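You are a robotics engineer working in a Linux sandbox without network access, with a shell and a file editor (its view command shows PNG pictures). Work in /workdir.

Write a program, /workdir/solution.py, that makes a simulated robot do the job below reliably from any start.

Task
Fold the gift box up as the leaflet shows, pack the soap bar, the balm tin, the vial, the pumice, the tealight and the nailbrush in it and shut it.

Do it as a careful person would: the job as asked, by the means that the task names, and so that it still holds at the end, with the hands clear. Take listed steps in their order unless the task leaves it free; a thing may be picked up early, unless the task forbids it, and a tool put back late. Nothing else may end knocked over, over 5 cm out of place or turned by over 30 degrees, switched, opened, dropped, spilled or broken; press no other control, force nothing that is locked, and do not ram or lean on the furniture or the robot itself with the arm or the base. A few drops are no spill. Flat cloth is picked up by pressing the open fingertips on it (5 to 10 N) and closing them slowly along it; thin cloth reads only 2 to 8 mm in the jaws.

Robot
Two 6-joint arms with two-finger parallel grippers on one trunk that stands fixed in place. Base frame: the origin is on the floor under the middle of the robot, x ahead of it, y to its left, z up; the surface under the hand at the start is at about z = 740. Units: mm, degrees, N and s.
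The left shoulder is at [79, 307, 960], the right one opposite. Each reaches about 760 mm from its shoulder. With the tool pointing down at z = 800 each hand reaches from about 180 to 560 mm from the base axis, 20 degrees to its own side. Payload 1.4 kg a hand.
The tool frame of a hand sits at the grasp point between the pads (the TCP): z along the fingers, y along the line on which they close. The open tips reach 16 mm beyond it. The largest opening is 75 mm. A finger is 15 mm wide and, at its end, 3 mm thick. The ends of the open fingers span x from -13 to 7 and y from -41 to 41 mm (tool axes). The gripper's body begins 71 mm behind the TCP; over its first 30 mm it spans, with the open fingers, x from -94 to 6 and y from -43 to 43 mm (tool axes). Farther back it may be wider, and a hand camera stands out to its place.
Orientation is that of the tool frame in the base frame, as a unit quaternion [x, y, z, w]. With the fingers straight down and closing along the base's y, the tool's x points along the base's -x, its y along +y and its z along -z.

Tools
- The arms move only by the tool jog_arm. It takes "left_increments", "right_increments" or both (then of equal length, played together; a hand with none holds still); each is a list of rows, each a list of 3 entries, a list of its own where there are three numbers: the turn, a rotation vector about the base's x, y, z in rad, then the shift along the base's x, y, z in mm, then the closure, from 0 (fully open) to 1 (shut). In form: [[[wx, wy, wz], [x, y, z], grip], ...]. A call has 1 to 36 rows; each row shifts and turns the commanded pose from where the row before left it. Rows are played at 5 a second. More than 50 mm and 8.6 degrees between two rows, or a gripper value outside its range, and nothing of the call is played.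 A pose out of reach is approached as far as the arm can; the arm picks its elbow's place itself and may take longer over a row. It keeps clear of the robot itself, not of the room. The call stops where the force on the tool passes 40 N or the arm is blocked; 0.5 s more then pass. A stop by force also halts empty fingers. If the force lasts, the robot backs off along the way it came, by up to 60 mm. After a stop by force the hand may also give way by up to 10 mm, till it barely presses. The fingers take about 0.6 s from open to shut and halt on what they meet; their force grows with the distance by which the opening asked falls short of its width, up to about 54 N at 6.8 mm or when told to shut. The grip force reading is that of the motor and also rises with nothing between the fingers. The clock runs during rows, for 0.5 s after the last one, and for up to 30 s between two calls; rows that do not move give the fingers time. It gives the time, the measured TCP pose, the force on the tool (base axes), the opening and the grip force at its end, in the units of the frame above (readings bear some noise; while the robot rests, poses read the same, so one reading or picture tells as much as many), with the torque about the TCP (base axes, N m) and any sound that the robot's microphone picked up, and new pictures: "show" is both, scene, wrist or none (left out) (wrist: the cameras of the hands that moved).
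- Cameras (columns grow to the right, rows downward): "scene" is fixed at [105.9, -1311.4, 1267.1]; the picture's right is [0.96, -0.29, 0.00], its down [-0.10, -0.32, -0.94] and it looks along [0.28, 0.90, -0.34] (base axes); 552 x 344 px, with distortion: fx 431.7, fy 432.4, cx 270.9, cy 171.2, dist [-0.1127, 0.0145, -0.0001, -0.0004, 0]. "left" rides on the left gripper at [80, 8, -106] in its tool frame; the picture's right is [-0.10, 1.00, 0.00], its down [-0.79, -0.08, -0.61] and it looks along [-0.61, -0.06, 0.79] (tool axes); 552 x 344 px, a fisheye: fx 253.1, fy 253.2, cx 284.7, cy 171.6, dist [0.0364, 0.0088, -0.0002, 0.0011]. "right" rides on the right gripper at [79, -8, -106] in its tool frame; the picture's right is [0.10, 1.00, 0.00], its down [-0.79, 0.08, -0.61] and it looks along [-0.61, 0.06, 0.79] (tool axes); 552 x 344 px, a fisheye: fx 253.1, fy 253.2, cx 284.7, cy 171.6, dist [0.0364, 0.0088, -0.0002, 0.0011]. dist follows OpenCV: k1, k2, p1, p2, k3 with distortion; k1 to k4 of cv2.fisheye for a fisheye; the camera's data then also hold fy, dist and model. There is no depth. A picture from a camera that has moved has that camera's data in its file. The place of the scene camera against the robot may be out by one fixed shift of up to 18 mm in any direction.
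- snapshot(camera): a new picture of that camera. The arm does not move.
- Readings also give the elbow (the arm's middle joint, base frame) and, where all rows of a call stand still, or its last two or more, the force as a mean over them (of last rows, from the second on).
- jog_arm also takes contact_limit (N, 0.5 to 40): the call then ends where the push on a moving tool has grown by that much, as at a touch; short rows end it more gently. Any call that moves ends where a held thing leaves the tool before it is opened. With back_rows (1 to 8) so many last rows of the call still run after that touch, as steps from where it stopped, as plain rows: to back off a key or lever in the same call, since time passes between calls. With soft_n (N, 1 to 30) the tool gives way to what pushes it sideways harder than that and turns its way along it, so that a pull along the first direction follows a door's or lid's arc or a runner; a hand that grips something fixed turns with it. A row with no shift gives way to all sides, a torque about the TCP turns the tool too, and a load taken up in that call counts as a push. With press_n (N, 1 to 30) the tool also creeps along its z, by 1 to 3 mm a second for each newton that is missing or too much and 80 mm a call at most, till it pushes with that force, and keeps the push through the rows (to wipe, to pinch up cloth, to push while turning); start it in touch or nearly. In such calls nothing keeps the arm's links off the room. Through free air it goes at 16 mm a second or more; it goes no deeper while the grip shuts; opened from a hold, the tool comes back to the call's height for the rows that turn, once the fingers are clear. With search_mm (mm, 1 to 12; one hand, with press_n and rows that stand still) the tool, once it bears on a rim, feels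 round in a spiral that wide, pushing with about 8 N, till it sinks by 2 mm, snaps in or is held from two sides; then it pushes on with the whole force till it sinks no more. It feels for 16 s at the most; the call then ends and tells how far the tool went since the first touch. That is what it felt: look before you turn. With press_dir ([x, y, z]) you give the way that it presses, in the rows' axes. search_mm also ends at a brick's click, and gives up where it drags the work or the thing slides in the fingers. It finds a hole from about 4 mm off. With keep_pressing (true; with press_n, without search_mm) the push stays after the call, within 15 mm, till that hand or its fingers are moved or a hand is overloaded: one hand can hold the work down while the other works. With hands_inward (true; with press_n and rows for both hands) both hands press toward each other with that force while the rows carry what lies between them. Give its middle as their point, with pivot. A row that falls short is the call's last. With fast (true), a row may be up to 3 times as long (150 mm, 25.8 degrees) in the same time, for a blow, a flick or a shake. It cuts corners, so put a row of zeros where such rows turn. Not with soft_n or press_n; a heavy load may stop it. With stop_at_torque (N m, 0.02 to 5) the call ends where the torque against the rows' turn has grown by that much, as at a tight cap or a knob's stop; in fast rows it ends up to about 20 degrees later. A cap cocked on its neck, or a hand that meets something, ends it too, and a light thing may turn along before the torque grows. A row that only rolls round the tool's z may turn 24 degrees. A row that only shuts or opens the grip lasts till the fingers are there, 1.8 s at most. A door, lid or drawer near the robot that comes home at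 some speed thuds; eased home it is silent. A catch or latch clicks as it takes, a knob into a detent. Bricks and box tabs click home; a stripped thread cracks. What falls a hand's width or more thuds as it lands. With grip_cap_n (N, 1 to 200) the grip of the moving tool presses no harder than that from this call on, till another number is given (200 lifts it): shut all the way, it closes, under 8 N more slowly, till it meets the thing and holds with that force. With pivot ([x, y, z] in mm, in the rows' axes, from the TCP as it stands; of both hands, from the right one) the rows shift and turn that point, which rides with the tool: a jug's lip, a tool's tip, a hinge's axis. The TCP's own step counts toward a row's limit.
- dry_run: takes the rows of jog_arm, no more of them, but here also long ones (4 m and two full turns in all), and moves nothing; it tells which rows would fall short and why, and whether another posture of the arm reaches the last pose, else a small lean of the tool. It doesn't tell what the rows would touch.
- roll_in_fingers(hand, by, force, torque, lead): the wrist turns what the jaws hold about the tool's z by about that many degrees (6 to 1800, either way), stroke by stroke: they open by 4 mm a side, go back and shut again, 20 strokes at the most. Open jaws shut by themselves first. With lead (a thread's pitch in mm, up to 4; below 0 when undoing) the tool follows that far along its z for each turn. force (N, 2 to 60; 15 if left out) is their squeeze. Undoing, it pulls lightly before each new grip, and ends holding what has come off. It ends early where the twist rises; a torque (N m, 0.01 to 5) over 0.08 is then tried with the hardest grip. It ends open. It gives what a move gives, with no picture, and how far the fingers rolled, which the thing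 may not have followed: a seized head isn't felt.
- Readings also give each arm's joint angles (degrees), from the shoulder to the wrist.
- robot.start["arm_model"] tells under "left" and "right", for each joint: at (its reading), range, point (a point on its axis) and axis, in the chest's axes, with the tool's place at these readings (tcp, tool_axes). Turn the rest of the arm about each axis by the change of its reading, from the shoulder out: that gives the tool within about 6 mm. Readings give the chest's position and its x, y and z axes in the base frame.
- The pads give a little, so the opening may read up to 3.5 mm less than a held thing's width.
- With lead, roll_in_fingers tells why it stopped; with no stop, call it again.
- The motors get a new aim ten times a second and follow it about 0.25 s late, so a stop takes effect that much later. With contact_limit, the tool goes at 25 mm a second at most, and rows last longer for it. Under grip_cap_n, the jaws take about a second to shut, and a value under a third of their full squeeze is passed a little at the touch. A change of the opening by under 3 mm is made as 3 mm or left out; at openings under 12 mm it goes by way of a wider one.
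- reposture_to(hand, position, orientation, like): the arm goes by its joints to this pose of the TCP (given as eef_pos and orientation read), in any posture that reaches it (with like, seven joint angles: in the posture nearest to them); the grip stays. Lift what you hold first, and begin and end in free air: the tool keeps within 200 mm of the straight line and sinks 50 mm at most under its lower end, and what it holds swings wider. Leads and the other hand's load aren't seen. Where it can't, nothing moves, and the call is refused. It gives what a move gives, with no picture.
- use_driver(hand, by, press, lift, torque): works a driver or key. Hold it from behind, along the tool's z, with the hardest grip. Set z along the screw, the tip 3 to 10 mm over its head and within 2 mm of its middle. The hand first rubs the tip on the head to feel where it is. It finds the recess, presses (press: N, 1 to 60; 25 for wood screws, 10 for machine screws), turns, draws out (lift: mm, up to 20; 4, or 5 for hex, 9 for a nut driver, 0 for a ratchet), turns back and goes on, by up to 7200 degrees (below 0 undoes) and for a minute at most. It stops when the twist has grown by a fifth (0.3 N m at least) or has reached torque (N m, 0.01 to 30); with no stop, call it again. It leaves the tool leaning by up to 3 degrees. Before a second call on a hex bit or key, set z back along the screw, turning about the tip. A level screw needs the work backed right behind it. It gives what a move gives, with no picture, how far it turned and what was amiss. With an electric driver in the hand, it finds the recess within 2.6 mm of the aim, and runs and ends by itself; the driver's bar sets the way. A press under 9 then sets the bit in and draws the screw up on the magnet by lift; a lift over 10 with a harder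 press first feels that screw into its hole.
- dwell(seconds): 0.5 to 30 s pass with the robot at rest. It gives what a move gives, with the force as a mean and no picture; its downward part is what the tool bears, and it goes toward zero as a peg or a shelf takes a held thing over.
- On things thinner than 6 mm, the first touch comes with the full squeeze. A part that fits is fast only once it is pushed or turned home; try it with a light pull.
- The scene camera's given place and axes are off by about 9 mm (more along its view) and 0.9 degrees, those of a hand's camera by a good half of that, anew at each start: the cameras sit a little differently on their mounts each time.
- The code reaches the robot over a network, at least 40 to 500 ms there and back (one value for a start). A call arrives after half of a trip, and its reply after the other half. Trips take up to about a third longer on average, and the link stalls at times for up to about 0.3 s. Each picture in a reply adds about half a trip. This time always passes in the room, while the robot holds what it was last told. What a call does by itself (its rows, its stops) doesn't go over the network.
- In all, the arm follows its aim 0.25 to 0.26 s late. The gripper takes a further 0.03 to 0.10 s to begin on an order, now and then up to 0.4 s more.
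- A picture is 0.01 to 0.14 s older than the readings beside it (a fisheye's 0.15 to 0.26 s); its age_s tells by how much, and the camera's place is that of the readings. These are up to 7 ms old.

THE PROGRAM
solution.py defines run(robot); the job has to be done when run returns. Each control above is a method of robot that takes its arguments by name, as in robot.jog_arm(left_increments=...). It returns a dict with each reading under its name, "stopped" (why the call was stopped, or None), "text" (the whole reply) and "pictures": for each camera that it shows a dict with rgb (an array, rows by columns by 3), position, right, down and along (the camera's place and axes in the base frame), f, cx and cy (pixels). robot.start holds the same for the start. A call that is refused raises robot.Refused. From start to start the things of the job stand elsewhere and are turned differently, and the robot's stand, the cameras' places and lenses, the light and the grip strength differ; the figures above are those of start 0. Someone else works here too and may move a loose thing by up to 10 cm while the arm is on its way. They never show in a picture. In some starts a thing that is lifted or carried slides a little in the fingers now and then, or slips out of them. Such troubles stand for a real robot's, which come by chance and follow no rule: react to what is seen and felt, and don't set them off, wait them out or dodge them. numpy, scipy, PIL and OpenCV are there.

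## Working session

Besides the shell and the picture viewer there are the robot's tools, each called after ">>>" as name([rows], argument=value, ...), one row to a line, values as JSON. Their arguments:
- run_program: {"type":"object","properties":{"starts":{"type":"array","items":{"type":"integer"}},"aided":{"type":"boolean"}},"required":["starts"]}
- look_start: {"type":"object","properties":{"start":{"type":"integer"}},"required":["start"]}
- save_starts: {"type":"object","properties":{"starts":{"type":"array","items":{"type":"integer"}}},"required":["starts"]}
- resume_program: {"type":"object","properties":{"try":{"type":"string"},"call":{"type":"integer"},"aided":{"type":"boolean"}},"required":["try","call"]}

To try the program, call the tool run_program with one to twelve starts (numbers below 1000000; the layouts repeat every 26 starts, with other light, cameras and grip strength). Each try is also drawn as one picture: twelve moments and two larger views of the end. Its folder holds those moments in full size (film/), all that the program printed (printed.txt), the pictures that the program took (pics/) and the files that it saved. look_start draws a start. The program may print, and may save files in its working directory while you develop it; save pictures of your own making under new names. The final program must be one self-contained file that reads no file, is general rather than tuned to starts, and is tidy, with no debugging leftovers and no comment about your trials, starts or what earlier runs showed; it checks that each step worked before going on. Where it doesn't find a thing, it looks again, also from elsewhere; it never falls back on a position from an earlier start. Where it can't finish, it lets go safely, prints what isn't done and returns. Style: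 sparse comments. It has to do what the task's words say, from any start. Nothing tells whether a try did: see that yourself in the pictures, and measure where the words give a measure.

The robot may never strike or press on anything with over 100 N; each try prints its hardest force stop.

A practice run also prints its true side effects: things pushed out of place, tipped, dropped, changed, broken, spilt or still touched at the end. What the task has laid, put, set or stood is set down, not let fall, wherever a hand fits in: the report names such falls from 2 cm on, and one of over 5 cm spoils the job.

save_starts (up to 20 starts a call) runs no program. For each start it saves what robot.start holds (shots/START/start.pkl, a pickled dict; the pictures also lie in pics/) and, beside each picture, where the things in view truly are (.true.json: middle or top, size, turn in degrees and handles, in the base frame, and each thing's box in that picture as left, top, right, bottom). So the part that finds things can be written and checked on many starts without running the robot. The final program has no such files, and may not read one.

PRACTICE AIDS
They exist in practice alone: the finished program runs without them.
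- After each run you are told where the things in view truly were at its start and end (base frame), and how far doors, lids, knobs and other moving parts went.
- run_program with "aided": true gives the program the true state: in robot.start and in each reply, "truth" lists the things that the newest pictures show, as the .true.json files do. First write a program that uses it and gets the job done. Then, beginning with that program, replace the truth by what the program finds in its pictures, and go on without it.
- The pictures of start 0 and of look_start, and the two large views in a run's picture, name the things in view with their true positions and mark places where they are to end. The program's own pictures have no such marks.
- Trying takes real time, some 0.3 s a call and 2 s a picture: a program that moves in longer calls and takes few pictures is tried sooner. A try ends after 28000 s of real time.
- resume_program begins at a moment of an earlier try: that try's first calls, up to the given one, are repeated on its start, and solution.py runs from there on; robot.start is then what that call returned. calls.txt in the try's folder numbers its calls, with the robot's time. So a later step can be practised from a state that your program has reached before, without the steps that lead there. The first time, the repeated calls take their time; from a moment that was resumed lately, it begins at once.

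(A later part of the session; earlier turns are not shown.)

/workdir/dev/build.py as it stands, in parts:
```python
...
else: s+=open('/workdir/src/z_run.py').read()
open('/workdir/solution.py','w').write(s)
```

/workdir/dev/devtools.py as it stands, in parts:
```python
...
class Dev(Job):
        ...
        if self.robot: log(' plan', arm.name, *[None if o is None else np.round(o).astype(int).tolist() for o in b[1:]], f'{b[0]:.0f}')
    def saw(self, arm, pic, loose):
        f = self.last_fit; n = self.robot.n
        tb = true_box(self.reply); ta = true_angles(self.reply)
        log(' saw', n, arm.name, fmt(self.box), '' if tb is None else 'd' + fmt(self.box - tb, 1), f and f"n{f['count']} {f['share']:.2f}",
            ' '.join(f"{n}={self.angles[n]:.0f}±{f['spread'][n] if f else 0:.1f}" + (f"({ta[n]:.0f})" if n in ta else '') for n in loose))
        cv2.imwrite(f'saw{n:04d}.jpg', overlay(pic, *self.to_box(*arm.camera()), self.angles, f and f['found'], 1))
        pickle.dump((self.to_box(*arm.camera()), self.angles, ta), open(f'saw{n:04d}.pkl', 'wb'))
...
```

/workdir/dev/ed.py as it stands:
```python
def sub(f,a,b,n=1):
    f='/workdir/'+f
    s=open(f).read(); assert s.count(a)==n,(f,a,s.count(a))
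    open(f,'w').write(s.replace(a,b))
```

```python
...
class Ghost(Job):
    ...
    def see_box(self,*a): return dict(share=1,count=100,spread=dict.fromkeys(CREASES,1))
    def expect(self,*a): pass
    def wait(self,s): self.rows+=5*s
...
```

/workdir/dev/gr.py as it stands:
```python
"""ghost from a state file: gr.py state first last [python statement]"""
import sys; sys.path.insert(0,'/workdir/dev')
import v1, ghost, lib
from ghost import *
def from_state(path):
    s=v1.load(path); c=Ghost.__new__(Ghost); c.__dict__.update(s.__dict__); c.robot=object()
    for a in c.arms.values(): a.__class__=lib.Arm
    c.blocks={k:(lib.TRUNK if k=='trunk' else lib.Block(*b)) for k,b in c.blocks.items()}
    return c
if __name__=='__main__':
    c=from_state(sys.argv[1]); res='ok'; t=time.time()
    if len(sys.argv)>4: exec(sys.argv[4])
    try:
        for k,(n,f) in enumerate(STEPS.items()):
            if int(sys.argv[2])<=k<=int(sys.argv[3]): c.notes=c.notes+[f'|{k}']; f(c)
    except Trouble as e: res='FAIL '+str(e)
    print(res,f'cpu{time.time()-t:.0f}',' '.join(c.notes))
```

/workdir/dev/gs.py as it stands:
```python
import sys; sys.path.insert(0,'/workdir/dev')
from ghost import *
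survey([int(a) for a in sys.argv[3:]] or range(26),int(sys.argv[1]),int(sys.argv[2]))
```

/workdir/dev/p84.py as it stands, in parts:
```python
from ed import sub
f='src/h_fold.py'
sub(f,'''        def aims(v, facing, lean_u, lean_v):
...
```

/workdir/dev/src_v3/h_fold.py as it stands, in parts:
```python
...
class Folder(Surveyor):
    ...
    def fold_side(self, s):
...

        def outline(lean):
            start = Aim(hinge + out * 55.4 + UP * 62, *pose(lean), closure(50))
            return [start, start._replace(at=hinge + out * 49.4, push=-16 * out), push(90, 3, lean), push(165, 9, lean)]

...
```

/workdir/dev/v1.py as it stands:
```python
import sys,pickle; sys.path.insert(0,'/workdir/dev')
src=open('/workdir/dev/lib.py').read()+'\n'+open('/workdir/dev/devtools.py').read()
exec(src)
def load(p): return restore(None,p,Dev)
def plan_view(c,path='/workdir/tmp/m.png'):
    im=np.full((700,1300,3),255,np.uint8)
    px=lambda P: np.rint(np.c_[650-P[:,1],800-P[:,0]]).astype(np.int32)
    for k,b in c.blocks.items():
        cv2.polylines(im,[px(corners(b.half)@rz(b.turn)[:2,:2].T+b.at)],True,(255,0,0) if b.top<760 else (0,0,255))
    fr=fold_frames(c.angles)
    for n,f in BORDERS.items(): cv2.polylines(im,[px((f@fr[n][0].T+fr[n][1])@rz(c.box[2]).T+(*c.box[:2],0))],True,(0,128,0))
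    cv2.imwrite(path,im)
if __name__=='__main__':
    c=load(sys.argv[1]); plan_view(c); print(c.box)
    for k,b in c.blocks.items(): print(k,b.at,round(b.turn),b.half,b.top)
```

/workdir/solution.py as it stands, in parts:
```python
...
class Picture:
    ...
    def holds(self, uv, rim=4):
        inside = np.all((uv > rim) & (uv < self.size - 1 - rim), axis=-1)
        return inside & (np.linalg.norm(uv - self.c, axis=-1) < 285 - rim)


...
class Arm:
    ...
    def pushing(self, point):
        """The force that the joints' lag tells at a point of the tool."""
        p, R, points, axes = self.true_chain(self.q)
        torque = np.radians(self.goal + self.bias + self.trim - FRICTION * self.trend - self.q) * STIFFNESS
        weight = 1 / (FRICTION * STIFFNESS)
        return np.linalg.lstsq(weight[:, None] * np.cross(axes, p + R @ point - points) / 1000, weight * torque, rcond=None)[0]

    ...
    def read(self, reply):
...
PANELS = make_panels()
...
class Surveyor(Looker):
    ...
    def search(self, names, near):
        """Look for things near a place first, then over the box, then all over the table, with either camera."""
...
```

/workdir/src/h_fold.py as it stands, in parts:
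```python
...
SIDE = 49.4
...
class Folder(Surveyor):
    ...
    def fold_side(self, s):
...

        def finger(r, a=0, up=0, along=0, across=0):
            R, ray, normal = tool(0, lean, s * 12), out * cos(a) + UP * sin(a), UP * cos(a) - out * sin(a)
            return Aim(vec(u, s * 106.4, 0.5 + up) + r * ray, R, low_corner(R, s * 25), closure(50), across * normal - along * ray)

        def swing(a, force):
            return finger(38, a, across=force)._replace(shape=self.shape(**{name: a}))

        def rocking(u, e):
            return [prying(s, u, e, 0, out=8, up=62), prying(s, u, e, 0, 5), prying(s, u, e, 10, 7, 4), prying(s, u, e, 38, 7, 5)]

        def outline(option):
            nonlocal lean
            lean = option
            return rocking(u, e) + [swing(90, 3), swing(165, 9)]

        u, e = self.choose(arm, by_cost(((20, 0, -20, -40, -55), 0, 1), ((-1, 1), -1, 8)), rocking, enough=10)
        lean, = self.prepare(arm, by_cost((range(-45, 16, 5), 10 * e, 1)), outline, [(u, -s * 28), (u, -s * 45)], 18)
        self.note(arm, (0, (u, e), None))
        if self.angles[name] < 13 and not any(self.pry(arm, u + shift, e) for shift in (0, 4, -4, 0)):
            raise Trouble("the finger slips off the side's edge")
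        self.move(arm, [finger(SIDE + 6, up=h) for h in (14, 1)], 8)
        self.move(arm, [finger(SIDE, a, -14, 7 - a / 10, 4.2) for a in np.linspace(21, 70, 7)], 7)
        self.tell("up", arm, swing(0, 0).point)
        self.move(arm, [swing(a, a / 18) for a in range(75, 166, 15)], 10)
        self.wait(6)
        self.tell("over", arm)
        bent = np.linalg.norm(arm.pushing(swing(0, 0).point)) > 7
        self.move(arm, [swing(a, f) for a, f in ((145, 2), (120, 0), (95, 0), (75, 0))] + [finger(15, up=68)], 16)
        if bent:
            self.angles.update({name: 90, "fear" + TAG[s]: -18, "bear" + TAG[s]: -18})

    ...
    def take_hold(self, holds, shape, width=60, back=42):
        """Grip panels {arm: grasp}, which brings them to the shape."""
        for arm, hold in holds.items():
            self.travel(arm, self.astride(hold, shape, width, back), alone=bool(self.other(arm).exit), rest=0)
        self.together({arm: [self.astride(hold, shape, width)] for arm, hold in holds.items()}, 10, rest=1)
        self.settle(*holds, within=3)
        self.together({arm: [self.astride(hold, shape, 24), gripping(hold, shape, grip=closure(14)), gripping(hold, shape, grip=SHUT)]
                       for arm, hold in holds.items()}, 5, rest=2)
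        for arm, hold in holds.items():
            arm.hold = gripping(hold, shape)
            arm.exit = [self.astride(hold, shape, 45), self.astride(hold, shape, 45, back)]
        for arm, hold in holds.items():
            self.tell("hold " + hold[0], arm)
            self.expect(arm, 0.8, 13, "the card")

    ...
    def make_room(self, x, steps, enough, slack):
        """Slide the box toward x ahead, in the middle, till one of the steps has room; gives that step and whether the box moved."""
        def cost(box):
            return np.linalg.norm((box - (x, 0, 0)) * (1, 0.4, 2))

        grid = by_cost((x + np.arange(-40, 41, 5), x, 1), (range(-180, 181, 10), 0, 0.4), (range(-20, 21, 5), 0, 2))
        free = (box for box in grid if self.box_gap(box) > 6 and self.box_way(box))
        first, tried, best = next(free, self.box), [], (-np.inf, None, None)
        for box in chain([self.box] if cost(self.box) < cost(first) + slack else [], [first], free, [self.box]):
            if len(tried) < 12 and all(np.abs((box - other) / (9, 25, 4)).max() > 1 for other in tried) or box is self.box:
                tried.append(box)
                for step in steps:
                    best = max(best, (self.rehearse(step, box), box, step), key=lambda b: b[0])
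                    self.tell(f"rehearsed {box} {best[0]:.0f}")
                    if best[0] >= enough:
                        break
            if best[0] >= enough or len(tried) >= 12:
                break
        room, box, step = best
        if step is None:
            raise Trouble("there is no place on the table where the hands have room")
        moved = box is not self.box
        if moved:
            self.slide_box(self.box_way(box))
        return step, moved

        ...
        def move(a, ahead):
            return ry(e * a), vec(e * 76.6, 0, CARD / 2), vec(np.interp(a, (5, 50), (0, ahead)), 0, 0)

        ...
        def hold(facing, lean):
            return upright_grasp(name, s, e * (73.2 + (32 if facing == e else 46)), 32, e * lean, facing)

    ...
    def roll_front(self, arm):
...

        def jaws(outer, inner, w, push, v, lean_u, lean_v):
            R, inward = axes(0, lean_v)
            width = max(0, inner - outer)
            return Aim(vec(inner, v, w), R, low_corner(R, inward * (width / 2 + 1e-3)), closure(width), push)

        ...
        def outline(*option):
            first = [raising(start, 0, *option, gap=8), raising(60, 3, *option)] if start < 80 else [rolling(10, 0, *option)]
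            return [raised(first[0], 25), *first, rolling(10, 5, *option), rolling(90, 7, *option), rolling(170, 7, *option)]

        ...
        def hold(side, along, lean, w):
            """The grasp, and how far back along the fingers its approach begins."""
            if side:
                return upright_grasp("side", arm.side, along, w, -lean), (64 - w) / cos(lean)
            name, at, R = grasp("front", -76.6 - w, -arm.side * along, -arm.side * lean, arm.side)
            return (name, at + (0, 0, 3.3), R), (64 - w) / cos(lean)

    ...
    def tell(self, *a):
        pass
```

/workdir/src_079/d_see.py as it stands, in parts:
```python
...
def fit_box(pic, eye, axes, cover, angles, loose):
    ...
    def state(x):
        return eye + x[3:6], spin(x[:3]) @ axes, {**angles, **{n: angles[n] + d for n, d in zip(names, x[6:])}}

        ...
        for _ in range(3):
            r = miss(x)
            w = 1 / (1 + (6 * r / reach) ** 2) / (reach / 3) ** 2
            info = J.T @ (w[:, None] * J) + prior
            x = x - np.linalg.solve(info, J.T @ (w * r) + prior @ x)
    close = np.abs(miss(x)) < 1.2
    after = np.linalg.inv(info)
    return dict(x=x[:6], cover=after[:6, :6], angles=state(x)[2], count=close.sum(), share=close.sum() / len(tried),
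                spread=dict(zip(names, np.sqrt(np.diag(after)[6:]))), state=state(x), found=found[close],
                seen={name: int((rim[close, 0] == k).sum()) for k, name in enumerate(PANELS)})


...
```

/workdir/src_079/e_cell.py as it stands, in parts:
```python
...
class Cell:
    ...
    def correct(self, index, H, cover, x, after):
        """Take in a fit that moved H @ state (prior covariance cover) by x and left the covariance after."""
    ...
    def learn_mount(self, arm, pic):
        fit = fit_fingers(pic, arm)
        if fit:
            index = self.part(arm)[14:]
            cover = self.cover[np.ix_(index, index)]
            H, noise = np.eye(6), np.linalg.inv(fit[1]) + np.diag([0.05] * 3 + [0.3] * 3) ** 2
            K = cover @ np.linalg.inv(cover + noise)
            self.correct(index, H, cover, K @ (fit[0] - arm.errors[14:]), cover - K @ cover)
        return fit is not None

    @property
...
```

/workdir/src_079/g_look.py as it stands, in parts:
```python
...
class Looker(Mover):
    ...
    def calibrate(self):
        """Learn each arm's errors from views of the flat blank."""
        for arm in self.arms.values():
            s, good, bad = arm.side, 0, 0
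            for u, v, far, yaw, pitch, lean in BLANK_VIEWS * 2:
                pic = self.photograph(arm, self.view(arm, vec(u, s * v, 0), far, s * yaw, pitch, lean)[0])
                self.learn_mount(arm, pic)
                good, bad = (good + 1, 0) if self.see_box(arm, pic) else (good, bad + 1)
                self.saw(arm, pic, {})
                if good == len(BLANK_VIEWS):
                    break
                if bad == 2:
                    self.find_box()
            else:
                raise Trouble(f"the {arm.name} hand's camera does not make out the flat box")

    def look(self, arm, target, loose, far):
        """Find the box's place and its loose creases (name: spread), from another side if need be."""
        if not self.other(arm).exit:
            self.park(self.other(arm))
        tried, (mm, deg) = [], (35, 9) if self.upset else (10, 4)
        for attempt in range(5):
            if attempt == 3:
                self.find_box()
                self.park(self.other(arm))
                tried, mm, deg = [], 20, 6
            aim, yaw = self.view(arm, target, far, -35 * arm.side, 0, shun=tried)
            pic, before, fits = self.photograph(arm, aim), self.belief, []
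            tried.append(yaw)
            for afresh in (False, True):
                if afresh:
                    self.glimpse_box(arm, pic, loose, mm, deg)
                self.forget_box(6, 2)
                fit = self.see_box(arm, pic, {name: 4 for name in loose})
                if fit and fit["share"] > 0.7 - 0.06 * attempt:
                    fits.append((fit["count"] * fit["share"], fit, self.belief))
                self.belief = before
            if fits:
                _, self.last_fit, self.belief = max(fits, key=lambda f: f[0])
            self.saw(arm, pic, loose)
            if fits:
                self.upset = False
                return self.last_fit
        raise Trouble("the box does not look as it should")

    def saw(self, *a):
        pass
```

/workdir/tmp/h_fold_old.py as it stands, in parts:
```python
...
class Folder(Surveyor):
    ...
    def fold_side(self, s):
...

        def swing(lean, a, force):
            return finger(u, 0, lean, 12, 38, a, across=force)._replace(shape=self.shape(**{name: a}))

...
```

```bash
cd /workdir && cat src/i_pack.py; python -m pyflakes --version; cat dev/ed.py
```

```text
# ---------------------------------------------------------------- packing

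# The things go in two behind each other, in three files across the box.
FILES = {56: ("vial", "balm tin"), 0: ("soap bar", "pumice"), -56: ("nailbrush", "tealight")}
# Balls over a carried thing, and under it for the arm's sag.
LOAD = vec(*[(x, 0, z, 20) for x in (-16, 0, 16) for z in (8, 24)])


def around(thing, at, heading, lean, tilt, width):
    """The fingers either side of a thing that rests at a place, their slanted edge facing the heading."""
    R = rz(heading) @ ry(-lean) @ rx(tilt) @ DOWN
    deep = 2 + 7 * cos(lean) + 7.5 * abs(sin(lean)) + thing.wide / 2 * abs(sin(tilt))
    return Aim(at, R, TIP - (0, 0, 7) - deep * R[2], closure(min(75, width)))


class Packer(Folder):
    def __init__(self, robot):
        super().__init__(robot)
        self.packed = {}
        # Where a thing was out of sight from just above it; if it lies there still, the lid is in the way.
        self.hidden_at = np.zeros(3)

    def slots(self, name):
        """The free places for a thing in the box."""
        v, pair = next((v, pair) for v, pair in FILES.items() if name in pair)
        long, mate = THINGS[name].long, pair[1 - pair.index(name)]
        gap = (134 - long - THINGS[mate].long) / 3
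        rows = [vec(-64 + gap + long / 2, v, CARD), vec(70 - gap - long / 2, v, CARD)]
        if mate in self.packed:
            return [max(rows, key=lambda slot: abs(slot[0] - self.packed[mate][0]))]
        return rows[::-1]

    def finger_room(self, aim, name):
        fingers = self.fingers(aim)
        others = [block for key, block in self.blocks.items() if key != name and block.top > BOARD_TOP]
        return min(gap_to_blocks(fingers, others), self.gap_to_box(fingers, self.angles, ("floor",)))

    def withdrawn(self, arm, aim, mm, **changes):
        """An aim raised and, if it is far out, drawn toward the shoulder so that the elbow stays bent."""
        out = (aim.at - self.to_box(arm.points[0])[0]) * (1, 1, 0)
        return aim._replace(at=aim.at + mm * UP - unit(out) * np.clip(0.4 * (np.linalg.norm(out) - 420), 0, 40), **changes)

    def plan_carry(self, arm, name, goals, ways):
        """To take a thing across (way 0) or along (90) to a goal (place, headings): the room, both aims and the size in the fingers."""
        thing, spot = THINGS[name], self.spots[name]
        at, turn = self.to_box(spot.at)[0], spot.turn - self.box[2]
        headings = [turn + way + flip for way in ways for flip in (0, 180)] if thing.long > thing.wide else range(-150, 181, 30)
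        sizes = [thing.wide if abs(sin(h - turn)) < 0.5 else thing.long for h in headings]
        best = 2, None, None, None

        def room(aim, lift):
            return min(self.finger_room(aim, name) + 4, self.rate(arm, [aim, raised(aim, lift), self.withdrawn(arm, aim, lift)], least=2)[0])

        for lean, tilt in by_cost(((0, 10, 20, 30, 40), 14, 1), ((-8, 0, 8), 0, 3)):
            takes = [around(thing, at, h, lean, tilt, size + 24) for h, size in zip(headings, sizes)]
            take_room, take, size = max(((min(16, room(aim, 80)), aim, size) for aim, size in zip(takes, sizes)), key=lambda r: r[0])
            if take_room <= best[0]:
                continue
            for change in (0, -8, 8):
                puts = [around(thing, place, h, lean + change, tilt, size + 8)._replace(point=take.point) for place, turns in goals for h in turns]
                put_room, put = max(((min(12, room(aim, 85)), aim) for aim in puts), key=lambda r: r[0])
                best = max(best, (min(take_room, put_room) - abs(change) / 4, take, put, size), key=lambda b: b[0])
            if best[0] >= 8:
                break
        return best

    def set_down(self, arm, name, aim, size):
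        """Carry what the hand holds to an aim, and let go once it stands there."""
        try:
            arm.load = LOAD
            self.travel(arm, self.withdrawn(arm, aim, 85, grip=SHUT), pace=0.6)
            arm.load = LOAD[:0]
            self.expect(arm, size - 7, size + 4, "the " + name)
            self.move(arm, [raised(aim, 30, grip=SHUT)], 10, rest=1)
            self.settle(arm)
            self.insist(arm, [aim._replace(grip=SHUT, push=-1.5 * UP)], 5, rest=2)
            self.tell("down", arm, aim.point)
        finally:
            p, R = arm.pose()
            self.spots[name] = self.spots[name]._replace(at=vec(*(p + R @ aim.point)[:2], TABLE))
        if self.lag(arm, aim)[2] > 9:
            raise Trouble(f"something is in the way of the {name}")
        self.move(arm, [aim], rest=3, grip_cap_n=200)

    def carry(self, arm, name, take, put, size):
        """Take a thing if it still lies where it was seen, and set it down; after trouble on the way it is put back."""
        thing, before = THINGS[name], self.spots[name]
        self.travel(arm, self.withdrawn(arm, take, 70))
        if name not in self.spot_things(arm, self.photograph(arm), before.at, 60):
            hidden, self.hidden_at = np.linalg.norm(before.at - self.hidden_at) < 12, before.at
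            if not hidden:
                return
        shift = rz(-self.box[2]) @ (self.spots[name].at - before.at)
        if np.linalg.norm(shift) > 15 or thing.long > thing.wide and abs(wrap(self.spots[name].turn - before.turn, 180)) > 10:
            return
        take = take._replace(at=take.at + shift)
        self.move(arm, [raised(take, 28)], 12, rest=1)
        self.settle(arm)
        self.move(arm, [take], 6, rest=1)
        self.tell("around " + name, arm, take.point)
        self.move(arm, [take._replace(grip=SHUT)], rest=6, grip_cap_n=14)
        self.tell("gripped", arm, take.point)
        on_its_side = abs(arm.width - thing.high) < 2.5
        size = thing.high if on_its_side else size
        self.expect(arm, size - 7, size + 4, "the " + name)
        del self.blocks[name]
        try:
            self.move(arm, [raised(take, 28, grip=SHUT), self.withdrawn(arm, take, 75, grip=SHUT)], 10, rest=2)
            self.tell("lifted", arm, take.point)
            self.set_down(arm, name, put, size)
        except Trouble:
            if size - 7 < arm.width < size + 4:
                p, R = self.to_box(*arm.true_chain(arm.goal)[:2])
                with suppress(Trouble):
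                    self.move(arm, [self.withdrawn(arm, Aim(p * (1, 1, 0), R, np.zeros(3), SHUT), max(120, p[2] + 20))], 8, rest=2)
                self.set_down(arm, name, take, size)
            raise
        self.move(arm, [raised(put, 28)], 6)
        self.move(arm, [self.withdrawn(arm, put, 85)], 16)

    def lies_well(self, name):
        """Whether a thing is in the tray and leaves room for the flap and the wings."""
        thing, spot = THINGS[name], self.spots[name]
        at, R = self.to_box(spot.at, rz(spot.turn))
        half = np.abs(R[:2, :2]) @ (thing.long, thing.wide) / 2 if thing.long > thing.wide else thing.wide / 2
        return (at[:2] - half > (-63, -95)).all() and (at[:2] + half < (76, 95)).all()

    def look_in_box(self, arm):
        self.look(arm, vec(15, 0, 15), {"back": 6, "lid": 6}, 270)
        return self.spot_things(arm, self.shots[-1].pic, self.to_world(np.zeros(3))[0], 100)

    def pack(self, name):
        arm = self.nearest_arm(self.spots[name].at)
        self.park(self.other(arm))
        if self.upset:
            self.look_in_box(arm)
        spot = self.spots[name]
        if name not in self.look_for_things(arm, spot.at, 230, 120)[0]:
            self.search([name], spot.at)
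            return
        for slot in self.slots(name):
            if self.lies_well(name) and np.linalg.norm((self.to_box(self.spots[name].at)[0] - slot)[:2]) < 15:
                self.packed[name] = slot
                return
        round_one = THINGS[name].long == THINGS[name].wide
        room, take, put, size = self.plan_carry(arm, name, [(slot, (0, -25, 25) if round_one else (0,)) for slot in self.slots(name)], (0,))
        inside = take is not None
        if not inside:
            near = [vec(*(board.at + rz(board.turn)[:2, 0] * k), BOARD_TOP) for board in self.boards for k in (-80, -40, 0, 40, 80)]
            near = [p for p in near if all(np.linalg.norm(p - s.at) > 70 for s in self.spots.values())]
            near = sorted(near, key=lambda p: np.linalg.norm(p[:2] - (400, 280 * arm.side)))[:2]
            goals = [(self.to_box(p)[0], heading(p - arm.points[0]) - self.box[2] + vec(0, -30, 30)) for p in near]
            room, take, put, size = self.plan_carry(arm, name, goals, (0, 90)) if goals else (0, None, None, None)
        self.note(arm, (room, put and put.at, None))
        self.need(arm, room)
        self.carry(arm, name, take, put, size)
        if inside and self.in_tray(self.spots[name].at) and name in self.look_in_box(arm) and self.lies_well(name):
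            self.packed[name] = put.at
def sub(f,a,b,n=1):
    f='/workdir/'+f
    s=open(f).read(); assert s.count(a)==n,(f,a,s.count(a))
    open(f,'w').write(s.replace(a,b))
python3.13: No module named pyflakes
```

```bash
cd /workdir && ls runs | awk -F_start '$1>=70{printf "%s:%s(L%d) ", $1,$2,$2%26}'; echo; df -h /workdir | tail -1; grep -n "self.tell\|self.note\|self.saw\|self.spotted\|last_fit" src/*.py | wc -l
```

```text
070:39(L13) 071:104(L0) 071:109(L5) 071:111(L7) 071:113(L9) 071:115(L11) 071:117(L13) 071:120(L16) 071:123(L19) 071:128(L24) 071:133(L3) 071:138(L8) 071:28(L2) 072:117(L13) 072:138(L8) 073:115(L11) 074:120(L16) 075:123(L19) 076:104(L0) 077:117(L13) 078:312(L0) 078:315(L3) 078:317(L5) 078:319(L7) 078:320(L8) 078:321(L9) 078:325(L13) 078:328(L16) 078:329(L17) 078:330(L18) 078:334(L22) 078:336(L24) 079:339(L1) 079:340(L2) 079:342(L4) 079:344(L6) 079:348(L10) 079:349(L11) 079:350(L12) 079:352(L14) 079:353(L15) 079:357(L19) 079:358(L20) 079:359(L21) 080:350(L12) 081:350(L12) 082:350(L12) 083:350(L12) 
/dev/vda        252G  5.3G   76G   7% /
57
```

```bash
cd /workdir && rm -rf src_083 && cp -r src src_083 && grep -n 'fit\["\|f\[.[a-z]*.\]' src/*.py dev/devtools.py dev/ghost.py | cut -c1-170; grep -n "last_fit" src/*.py dev/ghost.py dev/gs.py dev/gr.py dev/devtools.py | cut -c1-170; sed -n 1,80p dev/ghost.py
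```

```text
src/e_cell.py:98:        if not fit or fit["count"] < 30 or fit["share"] < 0.45 or fit["x"] @ np.linalg.solve(cover, fit["x"]) > 45:
src/e_cell.py:100:        self.correct(index, H, cover, fit["x"], fit["cover"])
src/e_cell.py:101:        self.angles = fit["angles"]
src/g_look.py:138:                if fit and fit["share"] > 0.7 - 0.06 * attempt:
src/g_look.py:139:                    fits.append((fit["count"] * fit["share"], fit, self.belief))
src/j_job.py:34:        self.angles[front] = self.angles[back] = self.angles[min(front, back, key=fit["spread"].get)]
dev/devtools.py:106:        log(' saw', n, arm.name, fmt(self.box), '' if tb is None else 'd' + fmt(self.box - tb, 1), f and f"n{f['count']} {f['share']:.2f}",
dev/devtools.py:107:            ' '.join(f"{n}={self.angles[n]:.0f}±{f['spread'][n] if f else 0:.1f}" + (f"({ta[n]:.0f})" if n in ta else '') for n in loose))
dev/devtools.py:108:        cv2.imwrite(f'saw{n:04d}.jpg', overlay(pic, *self.to_box(*arm.camera()), self.angles, f and f['found'], 1))
src/e_cell.py:97:        self.last_fit = fit
src/g_look.py:142:                _, self.last_fit, self.belief = max(fits, key=lambda f: f[0])
src/g_look.py:146:                return self.last_fit
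dev/devtools.py:78:    d = {k: v for k, v in cell.__dict__.items() if k not in ('robot', 'shots', 'last_fit') and not callable(v)}
dev/devtools.py:104:        f = self.last_fit; n = self.robot.n
import os,sys,pickle,time,traceback; sys.path.insert(0,'/workdir/dev')
import numpy as np
from lib import *
import lib
np.set_printoptions(precision=0,suppress=True,linewidth=170)
LAY=pickle.load(open('/workdir/dev/layouts.pkl','rb'))
class Rob:
    def __init__(s,i): s.start=pickle.load(open(f'/workdir/shots/{i}/start.pkl','rb'))
class Ghost(Job):
    rows=0; notes=[]; pics=0; verbose=False
    def play(self,tracks,rest=0,**o):
        n=max(len(t) for t in tracks.values())+rest; self.rows+=n+2.5
        for arm,t in tracks.items():
            if t: arm.goal,arm.grip,arm.bias=t[-1]; arm.q=arm.goal.copy(); arm.width=75*(1-arm.grip)
        return None
    def photograph(self,arm,goal=None):
        if goal is not None: self.travel(arm,goal,0.0,rest=2)
        self.pics+=1; self.shots=[Shot(arm,arm.q,None)]
    def glimpse_box(self,*a): pass
    def see_box(self,*a): return dict(share=1,count=100,spread=dict.fromkeys(CREASES,1))
    def expect(self,*a): pass
    def wait(self,s): self.rows+=5*s
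    def lock_front(self,arm,pinch):
        super().lock_front(arm,pinch); self.clicks=2
    def lag(self,*a): return np.zeros(3)
    def carry(self,arm,name,take,put,size):
        super().carry(arm,name,take,put,size)
        d=heading(put.R[:,0])-heading(take.R[:,0]); s=self.spots[name]
        self.set_spot(name,Spot(self.to_world(put.at)[0],s.turn+d,1))
    def spot_things(self,arm,pic,middle,reach):
        return [n for n,s in self.spots.items() if np.abs(s.at-middle)[:2].max()<reach]
    def slide_box(self,way):
        self.notes=self.notes+[f"slide{way[-1]}"]; super().slide_box(way)
    def tell(self,tag,*a):
        if self.robot and tag.startswith('TROUBLE'): self.notes=self.notes+['!'+tag[8:50]]
        if self.robot and self.verbose and tag.startswith('reh'): print(tag)
    def note(self,arm,b):
        if self.robot: self.notes=self.notes+[f"{arm.name[0]}{b[0]:.0f}"]
def ghost(i,cls=Ghost):
    c=cls(Rob(i)); L=pickle.loads(pickle.dumps(LAY[i%26])); G=np.array(eval(os.environ.get('GAUGE','0,0')),float)
    L['shirt']=L['shirt']+G
    for x in [L['box'],*L['boards'],*L['items'].values()]: x[:2]+=G
    c.box=L['box'].copy()
    c.boards=[Block(b[:2],b[2],BOARD,748) for b in L['boards']]
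    at=L['shirt']+(198+146,-590)
    c.blocks.update(enumerate(c.boards+[Block(at,0,vec(146,250),TABLE+45),Block(at,0,vec(121,225),TABLE+120)]+[Block(p,0,vec(h,h),TABLE+z) for p in (L['shirt'],L['shirt']+(12,-1134)) for h,z in ((80,45),(55,120))]))
    for n,it in L['items'].items(): c.set_spot([k for k in THINGS if n in k or k in n][0],Spot(vec(*it[:2],748),it[2],1))
    return c
def survey(starts=range(26),first=1,last=99,cls=Ghost):
    for i in starts:
        c=ghost(i,cls); t=time.time(); b0=c.box.copy(); res='ok'
        try:
            for k,(n,f) in enumerate(STEPS.items()):
                if first<=k<=last: c.notes=c.notes+[f'|{k}']; t1=time.time(); f(c); c.notes=c.notes+[f'({time.time()-t1:.0f}s)']*(time.time()-t1>20)
        except Trouble as e: res='FAIL '+str(e)
        print(i,b0,res,f'{c.rows/5:.0f}s p{c.pics} cpu{time.time()-t:.0f}',' '.join(c.notes).replace('.','').replace('  ',' '),flush=True)
if __name__=='__main__': survey([int(a) for a in sys.argv[1:]])
```

```bash
cd /workdir/dev && cat > p200.py <<'EOF'
from ed import sub
sub('src/d_see.py', '''                spread=dict(zip(names, np.sqrt(np.diag(after)[6:]))), state=state(x), found=found[close],
                seen={name: int((rim[close, 0] == k).sum()) for k, name in enumerate(PANELS)})''',
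'''                spread=dict(zip(names, np.sqrt(np.diag(after)[6:]))))''')
sub('src/e_cell.py', "        self.last_fit = fit\n", "")
sub('src/g_look.py', '''                good, bad = (good + 1, 0) if self.see_box(arm, pic) else (good, bad + 1)
                self.saw(arm, pic, {})''', '''                fit = self.see_box(arm, pic)
                good, bad = (good + 1, 0) if fit else (good, bad + 1)
                self.saw(arm, pic, {}, fit)''')
sub('src/g_look.py', '''            if fits:
                _, self.last_fit, self.belief = max(fits, key=lambda f: f[0])
            self.saw(arm, pic, loose)
            if fits:
                self.upset = False
                return self.last_fit
''', '''            if fits:
                _, fit, self.belief = max(fits, key=lambda f: f[0])
                self.upset = False
                self.saw(arm, pic, loose, fit)
                return fit
            self.saw(arm, pic, loose, fit)
''')
sub('dev/devtools.py', '''    def saw(self, arm, pic, loose):
        f = self.last_fit; n = self.robot.n''', '''    def saw(self, arm, pic, loose, f):
        n = self.robot.n''')
sub('dev/devtools.py', "self.angles, f and f['found'], 1))", "self.angles, None, 1))")
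sub('src/h_fold.py', '''        def finger(r, a=0, up=0, along=0, across=0):
            R, ray''', '''        def finger(lean, r, a=0, up=0, along=0, across=0):
            R, ray''')
sub('src/h_fold.py', '''        def swing(a, force):
            return finger(38, a, across=force)''', '''        def swing(lean, a, force):
            return finger(lean, 38, a, across=force)''')
sub('src/h_fold.py', '''        def outline(option):
            nonlocal lean
            lean = option
            return rocking(u, e) + [swing(90, 3), swing(165, 9)]
''', '''        def outline(lean):
            return rocking(u, e) + [swing(lean, 90, 3), swing(lean, 165, 9)]
''')
sub('src/h_fold.py', '''        self.move(arm, [finger(SIDE + 6, up=h) for h in (14, 1)], 8)
        self.move(arm, [finger(SIDE, a, -14, 7 - a / 10, 4.2) for a in np.linspace(21, 70, 7)], 7)
        self.tell("up", arm, swing(0, 0).point)
        self.move(arm, [swing(a, a / 18) for a in range(75, 166, 15)], 10)
        self.wait(6)
        self.tell("over", arm)
        bent = np.linalg.norm(arm.pushing(swing(0, 0).point)) > 7
        self.move(arm, [swing(a, f) for a, f in ((145, 2), (120, 0), (95, 0), (75, 0))] + [finger(15, up=68)], 16)
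''', '''        self.move(arm, [finger(lean, SIDE + 6, up=h) for h in (14, 1)], 8)
        self.move(arm, [finger(lean, SIDE, a, -14, 7 - a / 10, 4.2) for a in np.linspace(21, 70, 7)], 7)
        self.tell("up", arm, finger(lean, 0).point)
        self.move(arm, [swing(lean, a, a / 18) for a in range(75, 166, 15)], 10)
        self.wait(6)
        self.tell("over", arm)
        bent = np.linalg.norm(arm.pushing(finger(lean, 0).point)) > 7
        self.move(arm, [swing(lean, a, f) for a, f in ((145, 2), (120, 0), (95, 0), (75, 0))] + [finger(lean, 15, up=68)], 16)
''')
sub('src/h_fold.py', '''        for arm, hold in holds.items():
            self.tell("hold " + hold[0], arm)
            self.expect(arm, 0.8, 13, "the card")''', '''        for arm in holds:
            self.tell("hold " + holds[arm][0], arm)
            self.expect(arm, 0.8, 13, "the card")''')
sub('src/e_cell.py', '''            self.correct(index, H, cover, K @ (fit[0] - arm.errors[14:]), cover - K @ cover)
        return fit is not None
''', '''            self.correct(index, H, cover, K @ (fit[0] - arm.errors[14:]), cover - K @ cover)
''')
EOF
python p200.py && cd .. && cat > dev/final.py <<'EOF'
"""Builds the clean solution.py: the sources without the logging hooks."""
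import ast, glob, re, collections
s = ''.join(open(p).read() for p in sorted(glob.glob('/workdir/src/[a-z]_*.py')))
s = re.sub(r'(?m)^ +self\.(tell|note|saw|spotted)\(.*\)\n', '', s)
s = re.sub(r'(?m)^\n    def (tell|note|saw|spotted)\(.*\):\n        pass\n', '', s)
s = '"""Folds the gift box with two arms, packs the six things and shuts the lid."""\n' + s
tree = ast.parse(s)
assert not re.search(r'\b(tell|note|saw|spotted)\(', s)
loads = collections.Counter(n.id for n in ast.walk(tree) if isinstance(n, ast.Name) and isinstance(n.ctx, ast.Load))
attrs = collections.Counter(n.attr for n in ast.walk(tree) if isinstance(n, ast.Attribute) and isinstance(n.ctx, ast.Load))
for n in ast.walk(tree):
    if isinstance(n, (ast.Import, ast.ImportFrom)):
        for a in n.names:
            if not loads[a.asname or a.name]: print('unused import', a.name)
    if isinstance(n, (ast.FunctionDef, ast.ClassDef)) and not loads[n.name] and not attrs[n.name] and n.name not in ('run', '__init__'): print('unused def', n.name)
    if isinstance(n, ast.Attribute) and isinstance(n.ctx, ast.Store) and not attrs[n.attr]: print('unused attr', n.attr)
    if isinstance(n, ast.FunctionDef):
        used = {m.id for m in ast.walk(n) if isinstance(m, ast.Name) and isinstance(m.ctx, ast.Load)}
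        for m in ast.walk(n):
            if isinstance(m, ast.Name) and isinstance(m.ctx, ast.Store) and m.id not in used and m.id != '_': print('unused var', n.name, m.id)
        for a in n.args.args:
            if a.arg not in used and a.arg != 'self': print('unused arg', n.name, a.arg)
for n in tree.body:
    if isinstance(n, ast.Assign):
        for m in ast.walk(n.targets[0]):
            if isinstance(m, ast.Name) and not loads[m.id]: print('unused global', m.id)
open('/workdir/solution.py', 'w').write(s)
print(s.count('\n'), 'lines, longest', max(map(len, s.split('\n'))))
EOF
python dev/final.py; grep -n "learn_mount" src/*.py dev/ghost.py dev/devtools.py
```

```text
unused var make_room room
unused arg jaws lean_u
2298 lines, longest 162
src/e_cell.py:49:    def learn_mount(self, arm, pic):
src/g_look.py:94:                self.learn_mount(arm, self.photograph(arm, vec(inward, lift, 85, 95 - lift - pitch, 90, 0)))
src/g_look.py:110:                self.learn_mount(arm, pic)
```

```bash
cd /workdir/dev && python - <<'EOF'
from ed import sub
sub('src/h_fold.py', "        room, box, step = best\n", "        _, box, step = best\n")
sub('src/h_fold.py', "def jaws(outer, inner, w, push, v, lean_u, lean_v):", "def jaws(outer, inner, w, push, v, _, lean_v):")
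EOF
cd .. && python dev/final.py && python dev/build.py dev/e0.py && (OMP_NUM_THREADS=1 python dev/ghost.py 23 9 > tmp/g1.txt 2>&1 & OMP_NUM_THREADS=1 python dev/ghost.py 25 21 > tmp/g2.txt 2>&1; wait; cat tmp/g1.txt tmp/g2.txt | cut -c1-700)
```

```text
unused arg jaws _
2298 lines, longest 162
23 [365.  58. -14.] ok 903s p36 cpu21 |1 r11 r0 l15 l0 |2 slide[350 10  0] l12 l12 r154 r12 l147 slide[370  0  0] l12 l12 r81 r148 r12 l81 l148 |3 l12 |4 r11 l20 |5 l12 |6 slide[340  0  0] l12 r17 l23 |7 r8 l14 l8 r14 |8 r38 l14 |9 r12 r10 r12 l12 l10 l12 |10 r14 l22 l13
9 [ 317. -169.   -9.] ok 954s p36 cpu35 |1 r11 r0 l15 l0 |2 slide[350 -70 -10] l12 l12 r154 r12 l141 l152 l12 r76 r144 r12 l81 l147 |3 l12 |4 l15 r24 |5 l12 |6 slide[330 -40  5] l12 r22 l21 |7 slide[340 -30  0] l12 r9 l17 l8 r26 |8 r36 l14 |9 r12 r10 r12 l8 l12 l12 |10 r14 l22 l13
25 [362. -16.  17.] ok 915s p36 cpu20 |1 r11 r0 l15 l0 |2 slide[350  0  0] l12 l12 r152 r12 l152 slide[380  0  0] l12 l12 r81 r148 r12 l81 l148 |3 l12 |4 r11 l22 |5 l12 |6 slide[340  0  0] l12 r18 l23 |7 r8 l14 l8 r14 |8 r38 l13 |9 r12 r10 r12 l12 l12 l11 |10 r14 l22 l13
21 [390. -24.  14.] ok 962s p40 cpu20 |1 r11 r0 l15 l0 |2 slide[350  0  0] l12 l12 r152 r12 l152 slide[380  0  0] l12 l12 r81 r148 r12 l81 l148 |3 l12 |4 r11 l22 |5 l12 |6 slide[340  0  0] l12 r18 l23 |7 r8 l14 l8 r14 |8 r38 l14 |9 r12 r10 r12 r12 l12 l10 l12 l12 |10 r14 l22 l13
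```

>>> run_program(starts=[364,367,369,371,372,373,376,377,380,385,387,389], aided=true)

```text
start 364: the program ran to its end; ended at 1353 s after 594 calls; force stops 0; side effects: none; picture: runs/084_start364/film.png
truly, at the start (base frame, mm): gift box middle [391.0, -101.0, 741.0], turned -90.0 degrees; soap bar middle [638.0, 149.0, 757.0], turned 87.0 degrees; gift box inside top [393.0, -101.0, 743.0], turned -90.0 degrees; balm tin middle [553.0, 159.0, 757.0], turned 73.0 degrees; vial middle [469.0, 170.0, 757.0], turned 80.0 degrees; pumice middle [527.0, -402.0, 757.0], turned -39.0 degrees; tealight middle [483.0, -475.0, 756.0], turned -31.0 degrees; nailbrush middle [439.0, -548.0, 757.0], turned -25.0 degrees; yellow t-shirt middle [542.0, 431.0, 773.0], its own corners (two of the hem, then the upper outer ends) [[557.0, 475.0, 741.0], [561.0, 420.0, 741.0], [561.0, 332.0, 741.0], [491.0, 476.0, 741.0]], the middle of its top edge [540.0, 401.0, 797.0], 19% lying open; brush board middle [483.0, -475.0, 744.0], turned -31.0 degrees; gift box right front ear middle [288.0, -231.0, 741.0], turned to -0.0 degrees (shut 90.0, open 0.0); gift box right side middle [390.0, -232.0, 741.0], turned to 0.0 degrees (shut 90.0, open 0.0); soap board middle [553.0, 159.0, 744.0], turned 83.0 degrees; gift box left front ear middle [290.0, 31.0, 741.0], turned to -0.0 degrees (shut 90.0, open 0.0); gift box left side middle [392.0, 31.0, 741.0], turned to 0.0 degrees (shut 90.0, open 0.0)
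truly, at the end (base frame, mm): gift box middle [341.0, -11.0, 741.0], turned -90.0 degrees; soap bar middle [310.0, -7.0, 752.0], turned -1.0 degrees; gift box inside top [342.0, -11.0, 743.0], turned -90.0 degrees; balm tin middle [373.0, 48.0, 752.0], turned 74.0 degrees; vial middle [316.0, 46.0, 752.0], turned -2.0 degrees; pumice middle [371.0, -15.0, 752.0], turned 0.0 degrees; tealight middle [372.0, -73.0, 751.0], turned 88.0 degrees; nailbrush middle [307.0, -70.0, 752.0], turned -1.0 degrees; yellow t-shirt middle [542.0, 431.0, 773.0], its own corners (two of the hem, then the upper outer ends) [[557.0, 475.0, 741.0], [561.0, 420.0, 741.0], [561.0, 332.0, 741.0], [491.0, 476.0, 741.0]], the middle of its top edge [540.0, 401.0, 797.0], 19% lying open; brush board middle [483.0, -475.0, 744.0], turned -31.0 degrees; gift box right side middle [340.0, -117.0, 766.0], turned to 89.7 degrees (shut 90.0, open 0.0); gift box right lid wing middle [343.0, -114.0, 768.0], turned to 87.9 degrees (shut 90.0, open 0.0); gift box left side middle [341.0, 96.0, 766.0], turned to 89.7 degrees (shut 90.0, open 0.0); gift box left lid wing middle [344.0, 92.0, 768.0], turned to 87.9 degrees (shut 90.0, open 0.0); gift box right front ear middle [267.0, -88.0, 766.0], turned to 89.6 degrees (shut 90.0, open 0.0); gift box right back ear middle [414.0, -90.0, 766.0], turned to 90.0 degrees (shut 90.0, open 0.0)
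truly, parts that move: gift box right front ear turns from 90 (shut) to 0 (open) degrees: -0 at the start, -53.3 to 146.8 on the way, 89.6 at the end; gift box right side turns from 90 (shut) to 0 (open) degrees: 0 at the start, 0 to 153.5 on the way, 89.7 at the end; gift box left front ear turns from 90 (shut) to 0 (open) degrees: -0 at the start, -29.7 to 146.9 on the way, 89.6 at the end; gift box left side turns from 90 (shut) to 0 (open) degrees: 0 at the start, 0 to 147.2 on the way, 89.7 at the end; gift box wall top turns from 90 (shut) to 0 (open) degrees: -0 at the start, -0 to 98.3 on the way, 81.8 at the end; gift box front wall turns from 90 (shut) to 0 (open) degrees: -0 at the start, -0 to 90.5 on the way, 89.5 at the end; gift box inner wall turns from 90 (shut) to 0 (open) degrees: -0 at the start, -0 to 108.8 on the way, 97.3 at the end; gift box left back ear turns from 90 (shut) to 0 (open) degrees: 0 at the start, -29.6 to 151.2 on the way, 93.6 at the end
  c455 TROUBLE a move was stopped: stopped in row 10 (left hand): the held thing left the tool; the commanded pose is now the measured one
0:c55t98 1:c105t223 2:c208t464 3:c225t504 4:c259t576 5:c273t612 6:c306t697 7:c346t810 8:c368t875 9:c557t1249 10:c593t1349

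start 367: the program ran to its end; ended at 1577 s after 595 calls; force stops 0; side effects: none; picture: runs/084_start367/film.png
truly, at the start (base frame, mm): gift box middle [342.0, 39.0, 741.0], turned -69.0 degrees; soap bar middle [406.0, 335.0, 757.0], turned -89.0 degrees; gift box inside top [344.0, 39.0, 743.0], turned -69.0 degrees; balm tin middle [491.0, 331.0, 757.0], turned -103.0 degrees; vial middle [575.0, 326.0, 757.0], turned -96.0 degrees; pumice middle [570.0, -266.0, 757.0], turned -106.0 degrees; tealight middle [486.0, -255.0, 756.0], turned -98.0 degrees; nailbrush middle [402.0, -243.0, 757.0], turned -92.0 degrees; gift box right front ear middle [295.0, -121.0, 741.0], turned to -0.0 degrees (shut 90.0, open 0.0); gift box right side middle [390.0, -83.0, 741.0], turned to 0.0 degrees (shut 90.0, open 0.0); gift box front wall middle [248.0, 2.0, 741.0], turned to -0.0 degrees (shut 90.0, open 0.0); gift box wall top middle [222.0, -8.0, 741.0], turned to -0.0 degrees (shut 90.0, open 0.0); gift box inner wall middle [197.0, -18.0, 741.0], turned to -0.0 degrees (shut 90.0, open 0.0); gift box right back ear middle [484.0, -46.0, 741.0], turned to 0.0 degrees (shut 90.0, open 0.0); gift box back wall middle [437.0, 76.0, 741.0], turned to -0.0 degrees (shut 90.0, open 0.0); brush board middle [486.0, -255.0, 744.0], turned -98.0 degrees
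truly, at the end (base frame, mm): gift box middle [315.0, 0.0, 741.0], turned -88.0 degrees; soap bar middle [282.0, 2.0, 752.0], turned -178.0 degrees; gift box inside top [316.0, 0.0, 743.0], turned -88.0 degrees; balm tin middle [275.0, 61.0, 752.0], turned -12.0 degrees; vial middle [339.0, 64.0, 752.0], turned -179.0 degrees; pumice middle [348.0, -4.0, 752.0], turned -179.0 degrees; tealight middle [349.0, -61.0, 751.0], turned -36.0 degrees; nailbrush middle [289.0, -64.0, 752.0], turned -178.0 degrees; soap board middle [491.0, 331.0, 744.0], turned -93.0 degrees; brush board middle [486.0, -255.0, 744.0], turned -98.0 degrees; muslin middle [505.0, -503.0, 754.0], its own corners [[494.0, -433.0, 741.0], [440.0, -478.0, 741.0], [534.0, -541.0, 767.0], [579.0, -471.0, 741.0]], 22% lying open; gift box right lid wing middle [322.0, -102.0, 771.0], turned to 87.8 degrees (shut 90.0, open 0.0); gift box right side middle [318.0, -106.0, 766.0], turned to 89.7 degrees (shut 90.0, open 0.0); gift box left lid wing middle [316.0, 103.0, 771.0], turned to 87.8 degrees (shut 90.0, open 0.0); gift box left side middle [312.0, 107.0, 766.0], turned to 89.7 degrees (shut 90.0, open 0.0); gift box right back ear middle [391.0, -77.0, 766.0], turned to 89.4 degrees (shut 90.0, open 0.0)
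truly, parts that move: gift box right front ear turns from 90 (shut) to 0 (open) degrees: -0 at the start, -27.9 to 146.3 on the way, 89.6 at the end; gift box right side turns from 90 (shut) to 0 (open) degrees: 0 at the start, 0 to 146.7 on the way, 89.7 at the end; gift box front wall turns from 90 (shut) to 0 (open) degrees: -0 at the start, -0 to 90.6 on the way, 89.5 at the end; gift box wall top turns from 90 (shut) to 0 (open) degrees: -0 at the start, -0 to 98.3 on the way, 80.6 at the end; gift box inner wall turns from 90 (shut) to 0 (open) degrees: -0 at the start, -0 to 109.2 on the way, 98.5 at the end; gift box right back ear turns from 90 (shut) to 0 (open) degrees: 0 at the start, -27.9 to 148.4 on the way, 89.4 at the end; gift box back wall turns from 90 (shut) to 0 (open) degrees: -0 at the start, -0.4 to 90.5 on the way, 87.4 at the end; gift box left side turns from 90 (shut) to 0 (open) degrees: 0 at the start, 0 to 157.6 on the way, 89.7 at the end
  c213 TROUBLE the left hand fell short of where it was sent
  c221 TROUBLE the left hand fell short of where it was sent
  c396 TROUBLE the right hand does not feel the nailbrush between its fingers
  c462 TROUBLE a move was stopped: stopped in row 9 (right hand): the held thing left the tool; the commanded pose is now the measured one
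0:c55t114 1:c103t251 2:c195t502 3:c211t548 4:c279t720 5:c293t761 6:c324t852 7:c364t979 8:c386t1050 9:c558t1463 10:c594t1572

start 369: the program ran to its end; ended at 1491 s after 564 calls; force stops 0; side effects: none; picture: runs/084_start369/film.png
truly, at the start (base frame, mm): gift box middle [379.0, -36.0, 741.0], turned -122.0 degrees; soap bar middle [542.0, 309.0, 757.0], turned 130.0 degrees; gift box inside top [380.0, -37.0, 743.0], turned -122.0 degrees; balm tin middle [473.0, 259.0, 757.0], turned 116.0 degrees; vial middle [404.0, 210.0, 757.0], turned 123.0 degrees; pumice middle [522.0, -411.0, 757.0], turned -121.0 degrees; tealight middle [443.0, -377.0, 756.0], turned -113.0 degrees; nailbrush middle [365.0, -344.0, 757.0], turned -107.0 degrees; gift box front wall middle [293.0, 18.0, 741.0], turned to -0.0 degrees (shut 90.0, open 0.0); gift box wall top middle [269.0, 33.0, 741.0], turned to -0.0 degrees (shut 90.0, open 0.0); gift box left front ear middle [362.0, 130.0, 741.0], turned to -0.0 degrees (shut 90.0, open 0.0); gift box inner wall middle [246.0, 47.0, 741.0], turned to -0.0 degrees (shut 90.0, open 0.0); gift box left side middle [449.0, 75.0, 741.0], turned to 0.0 degrees (shut 90.0, open 0.0); gift box right front ear middle [223.0, -92.0, 741.0], turned to -0.0 degrees (shut 90.0, open 0.0); muslin middle [505.0, -603.0, 754.0], its own corners [[494.0, -533.0, 741.0], [440.0, -578.0, 741.0], [534.0, -641.0, 767.0], [579.0, -571.0, 741.0]], 22% lying open; gift box back wall middle [465.0, -90.0, 741.0], turned to -0.0 degrees (shut 90.0, open 0.0)
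truly, at the end (base frame, mm): gift box middle [345.0, -9.0, 741.0], turned -89.0 degrees; soap bar middle [312.0, -5.0, 752.0], turned -179.0 degrees; gift box inside top [347.0, -9.0, 743.0], turned -89.0 degrees; balm tin middle [379.0, 51.0, 752.0], turned -152.0 degrees; vial middle [314.0, 47.0, 752.0], turned -180.0 degrees; pumice middle [379.0, -13.0, 752.0], turned -179.0 degrees; tealight middle [381.0, -69.0, 751.0], turned -24.0 degrees; nailbrush middle [320.0, -70.0, 752.0], turned -180.0 degrees; brush board middle [443.0, -378.0, 744.0], turned -113.0 degrees; soap board middle [473.0, 259.0, 744.0], turned 126.0 degrees; yellow t-shirt middle [492.0, 531.0, 773.0], its own corners (two of the hem, then the upper outer ends) [[507.0, 575.0, 741.0], [512.0, 520.0, 741.0], [511.0, 432.0, 741.0], [441.0, 576.0, 741.0]], the middle of its top edge [490.0, 501.0, 797.0], 19% lying open; gift box right lid wing middle [351.0, -112.0, 772.0], turned to 87.8 degrees (shut 90.0, open 0.0); gift box right side middle [347.0, -116.0, 766.0], turned to 89.7 degrees (shut 90.0, open 0.0); gift box left lid wing middle [347.0, 94.0, 772.0], turned to 87.8 degrees (shut 90.0, open 0.0); gift box left side middle [343.0, 98.0, 766.0], turned to 89.7 degrees (shut 90.0, open 0.0); gift box right front ear middle [273.0, -88.0, 766.0], turned to 89.6 degrees (shut 90.0, open 0.0)
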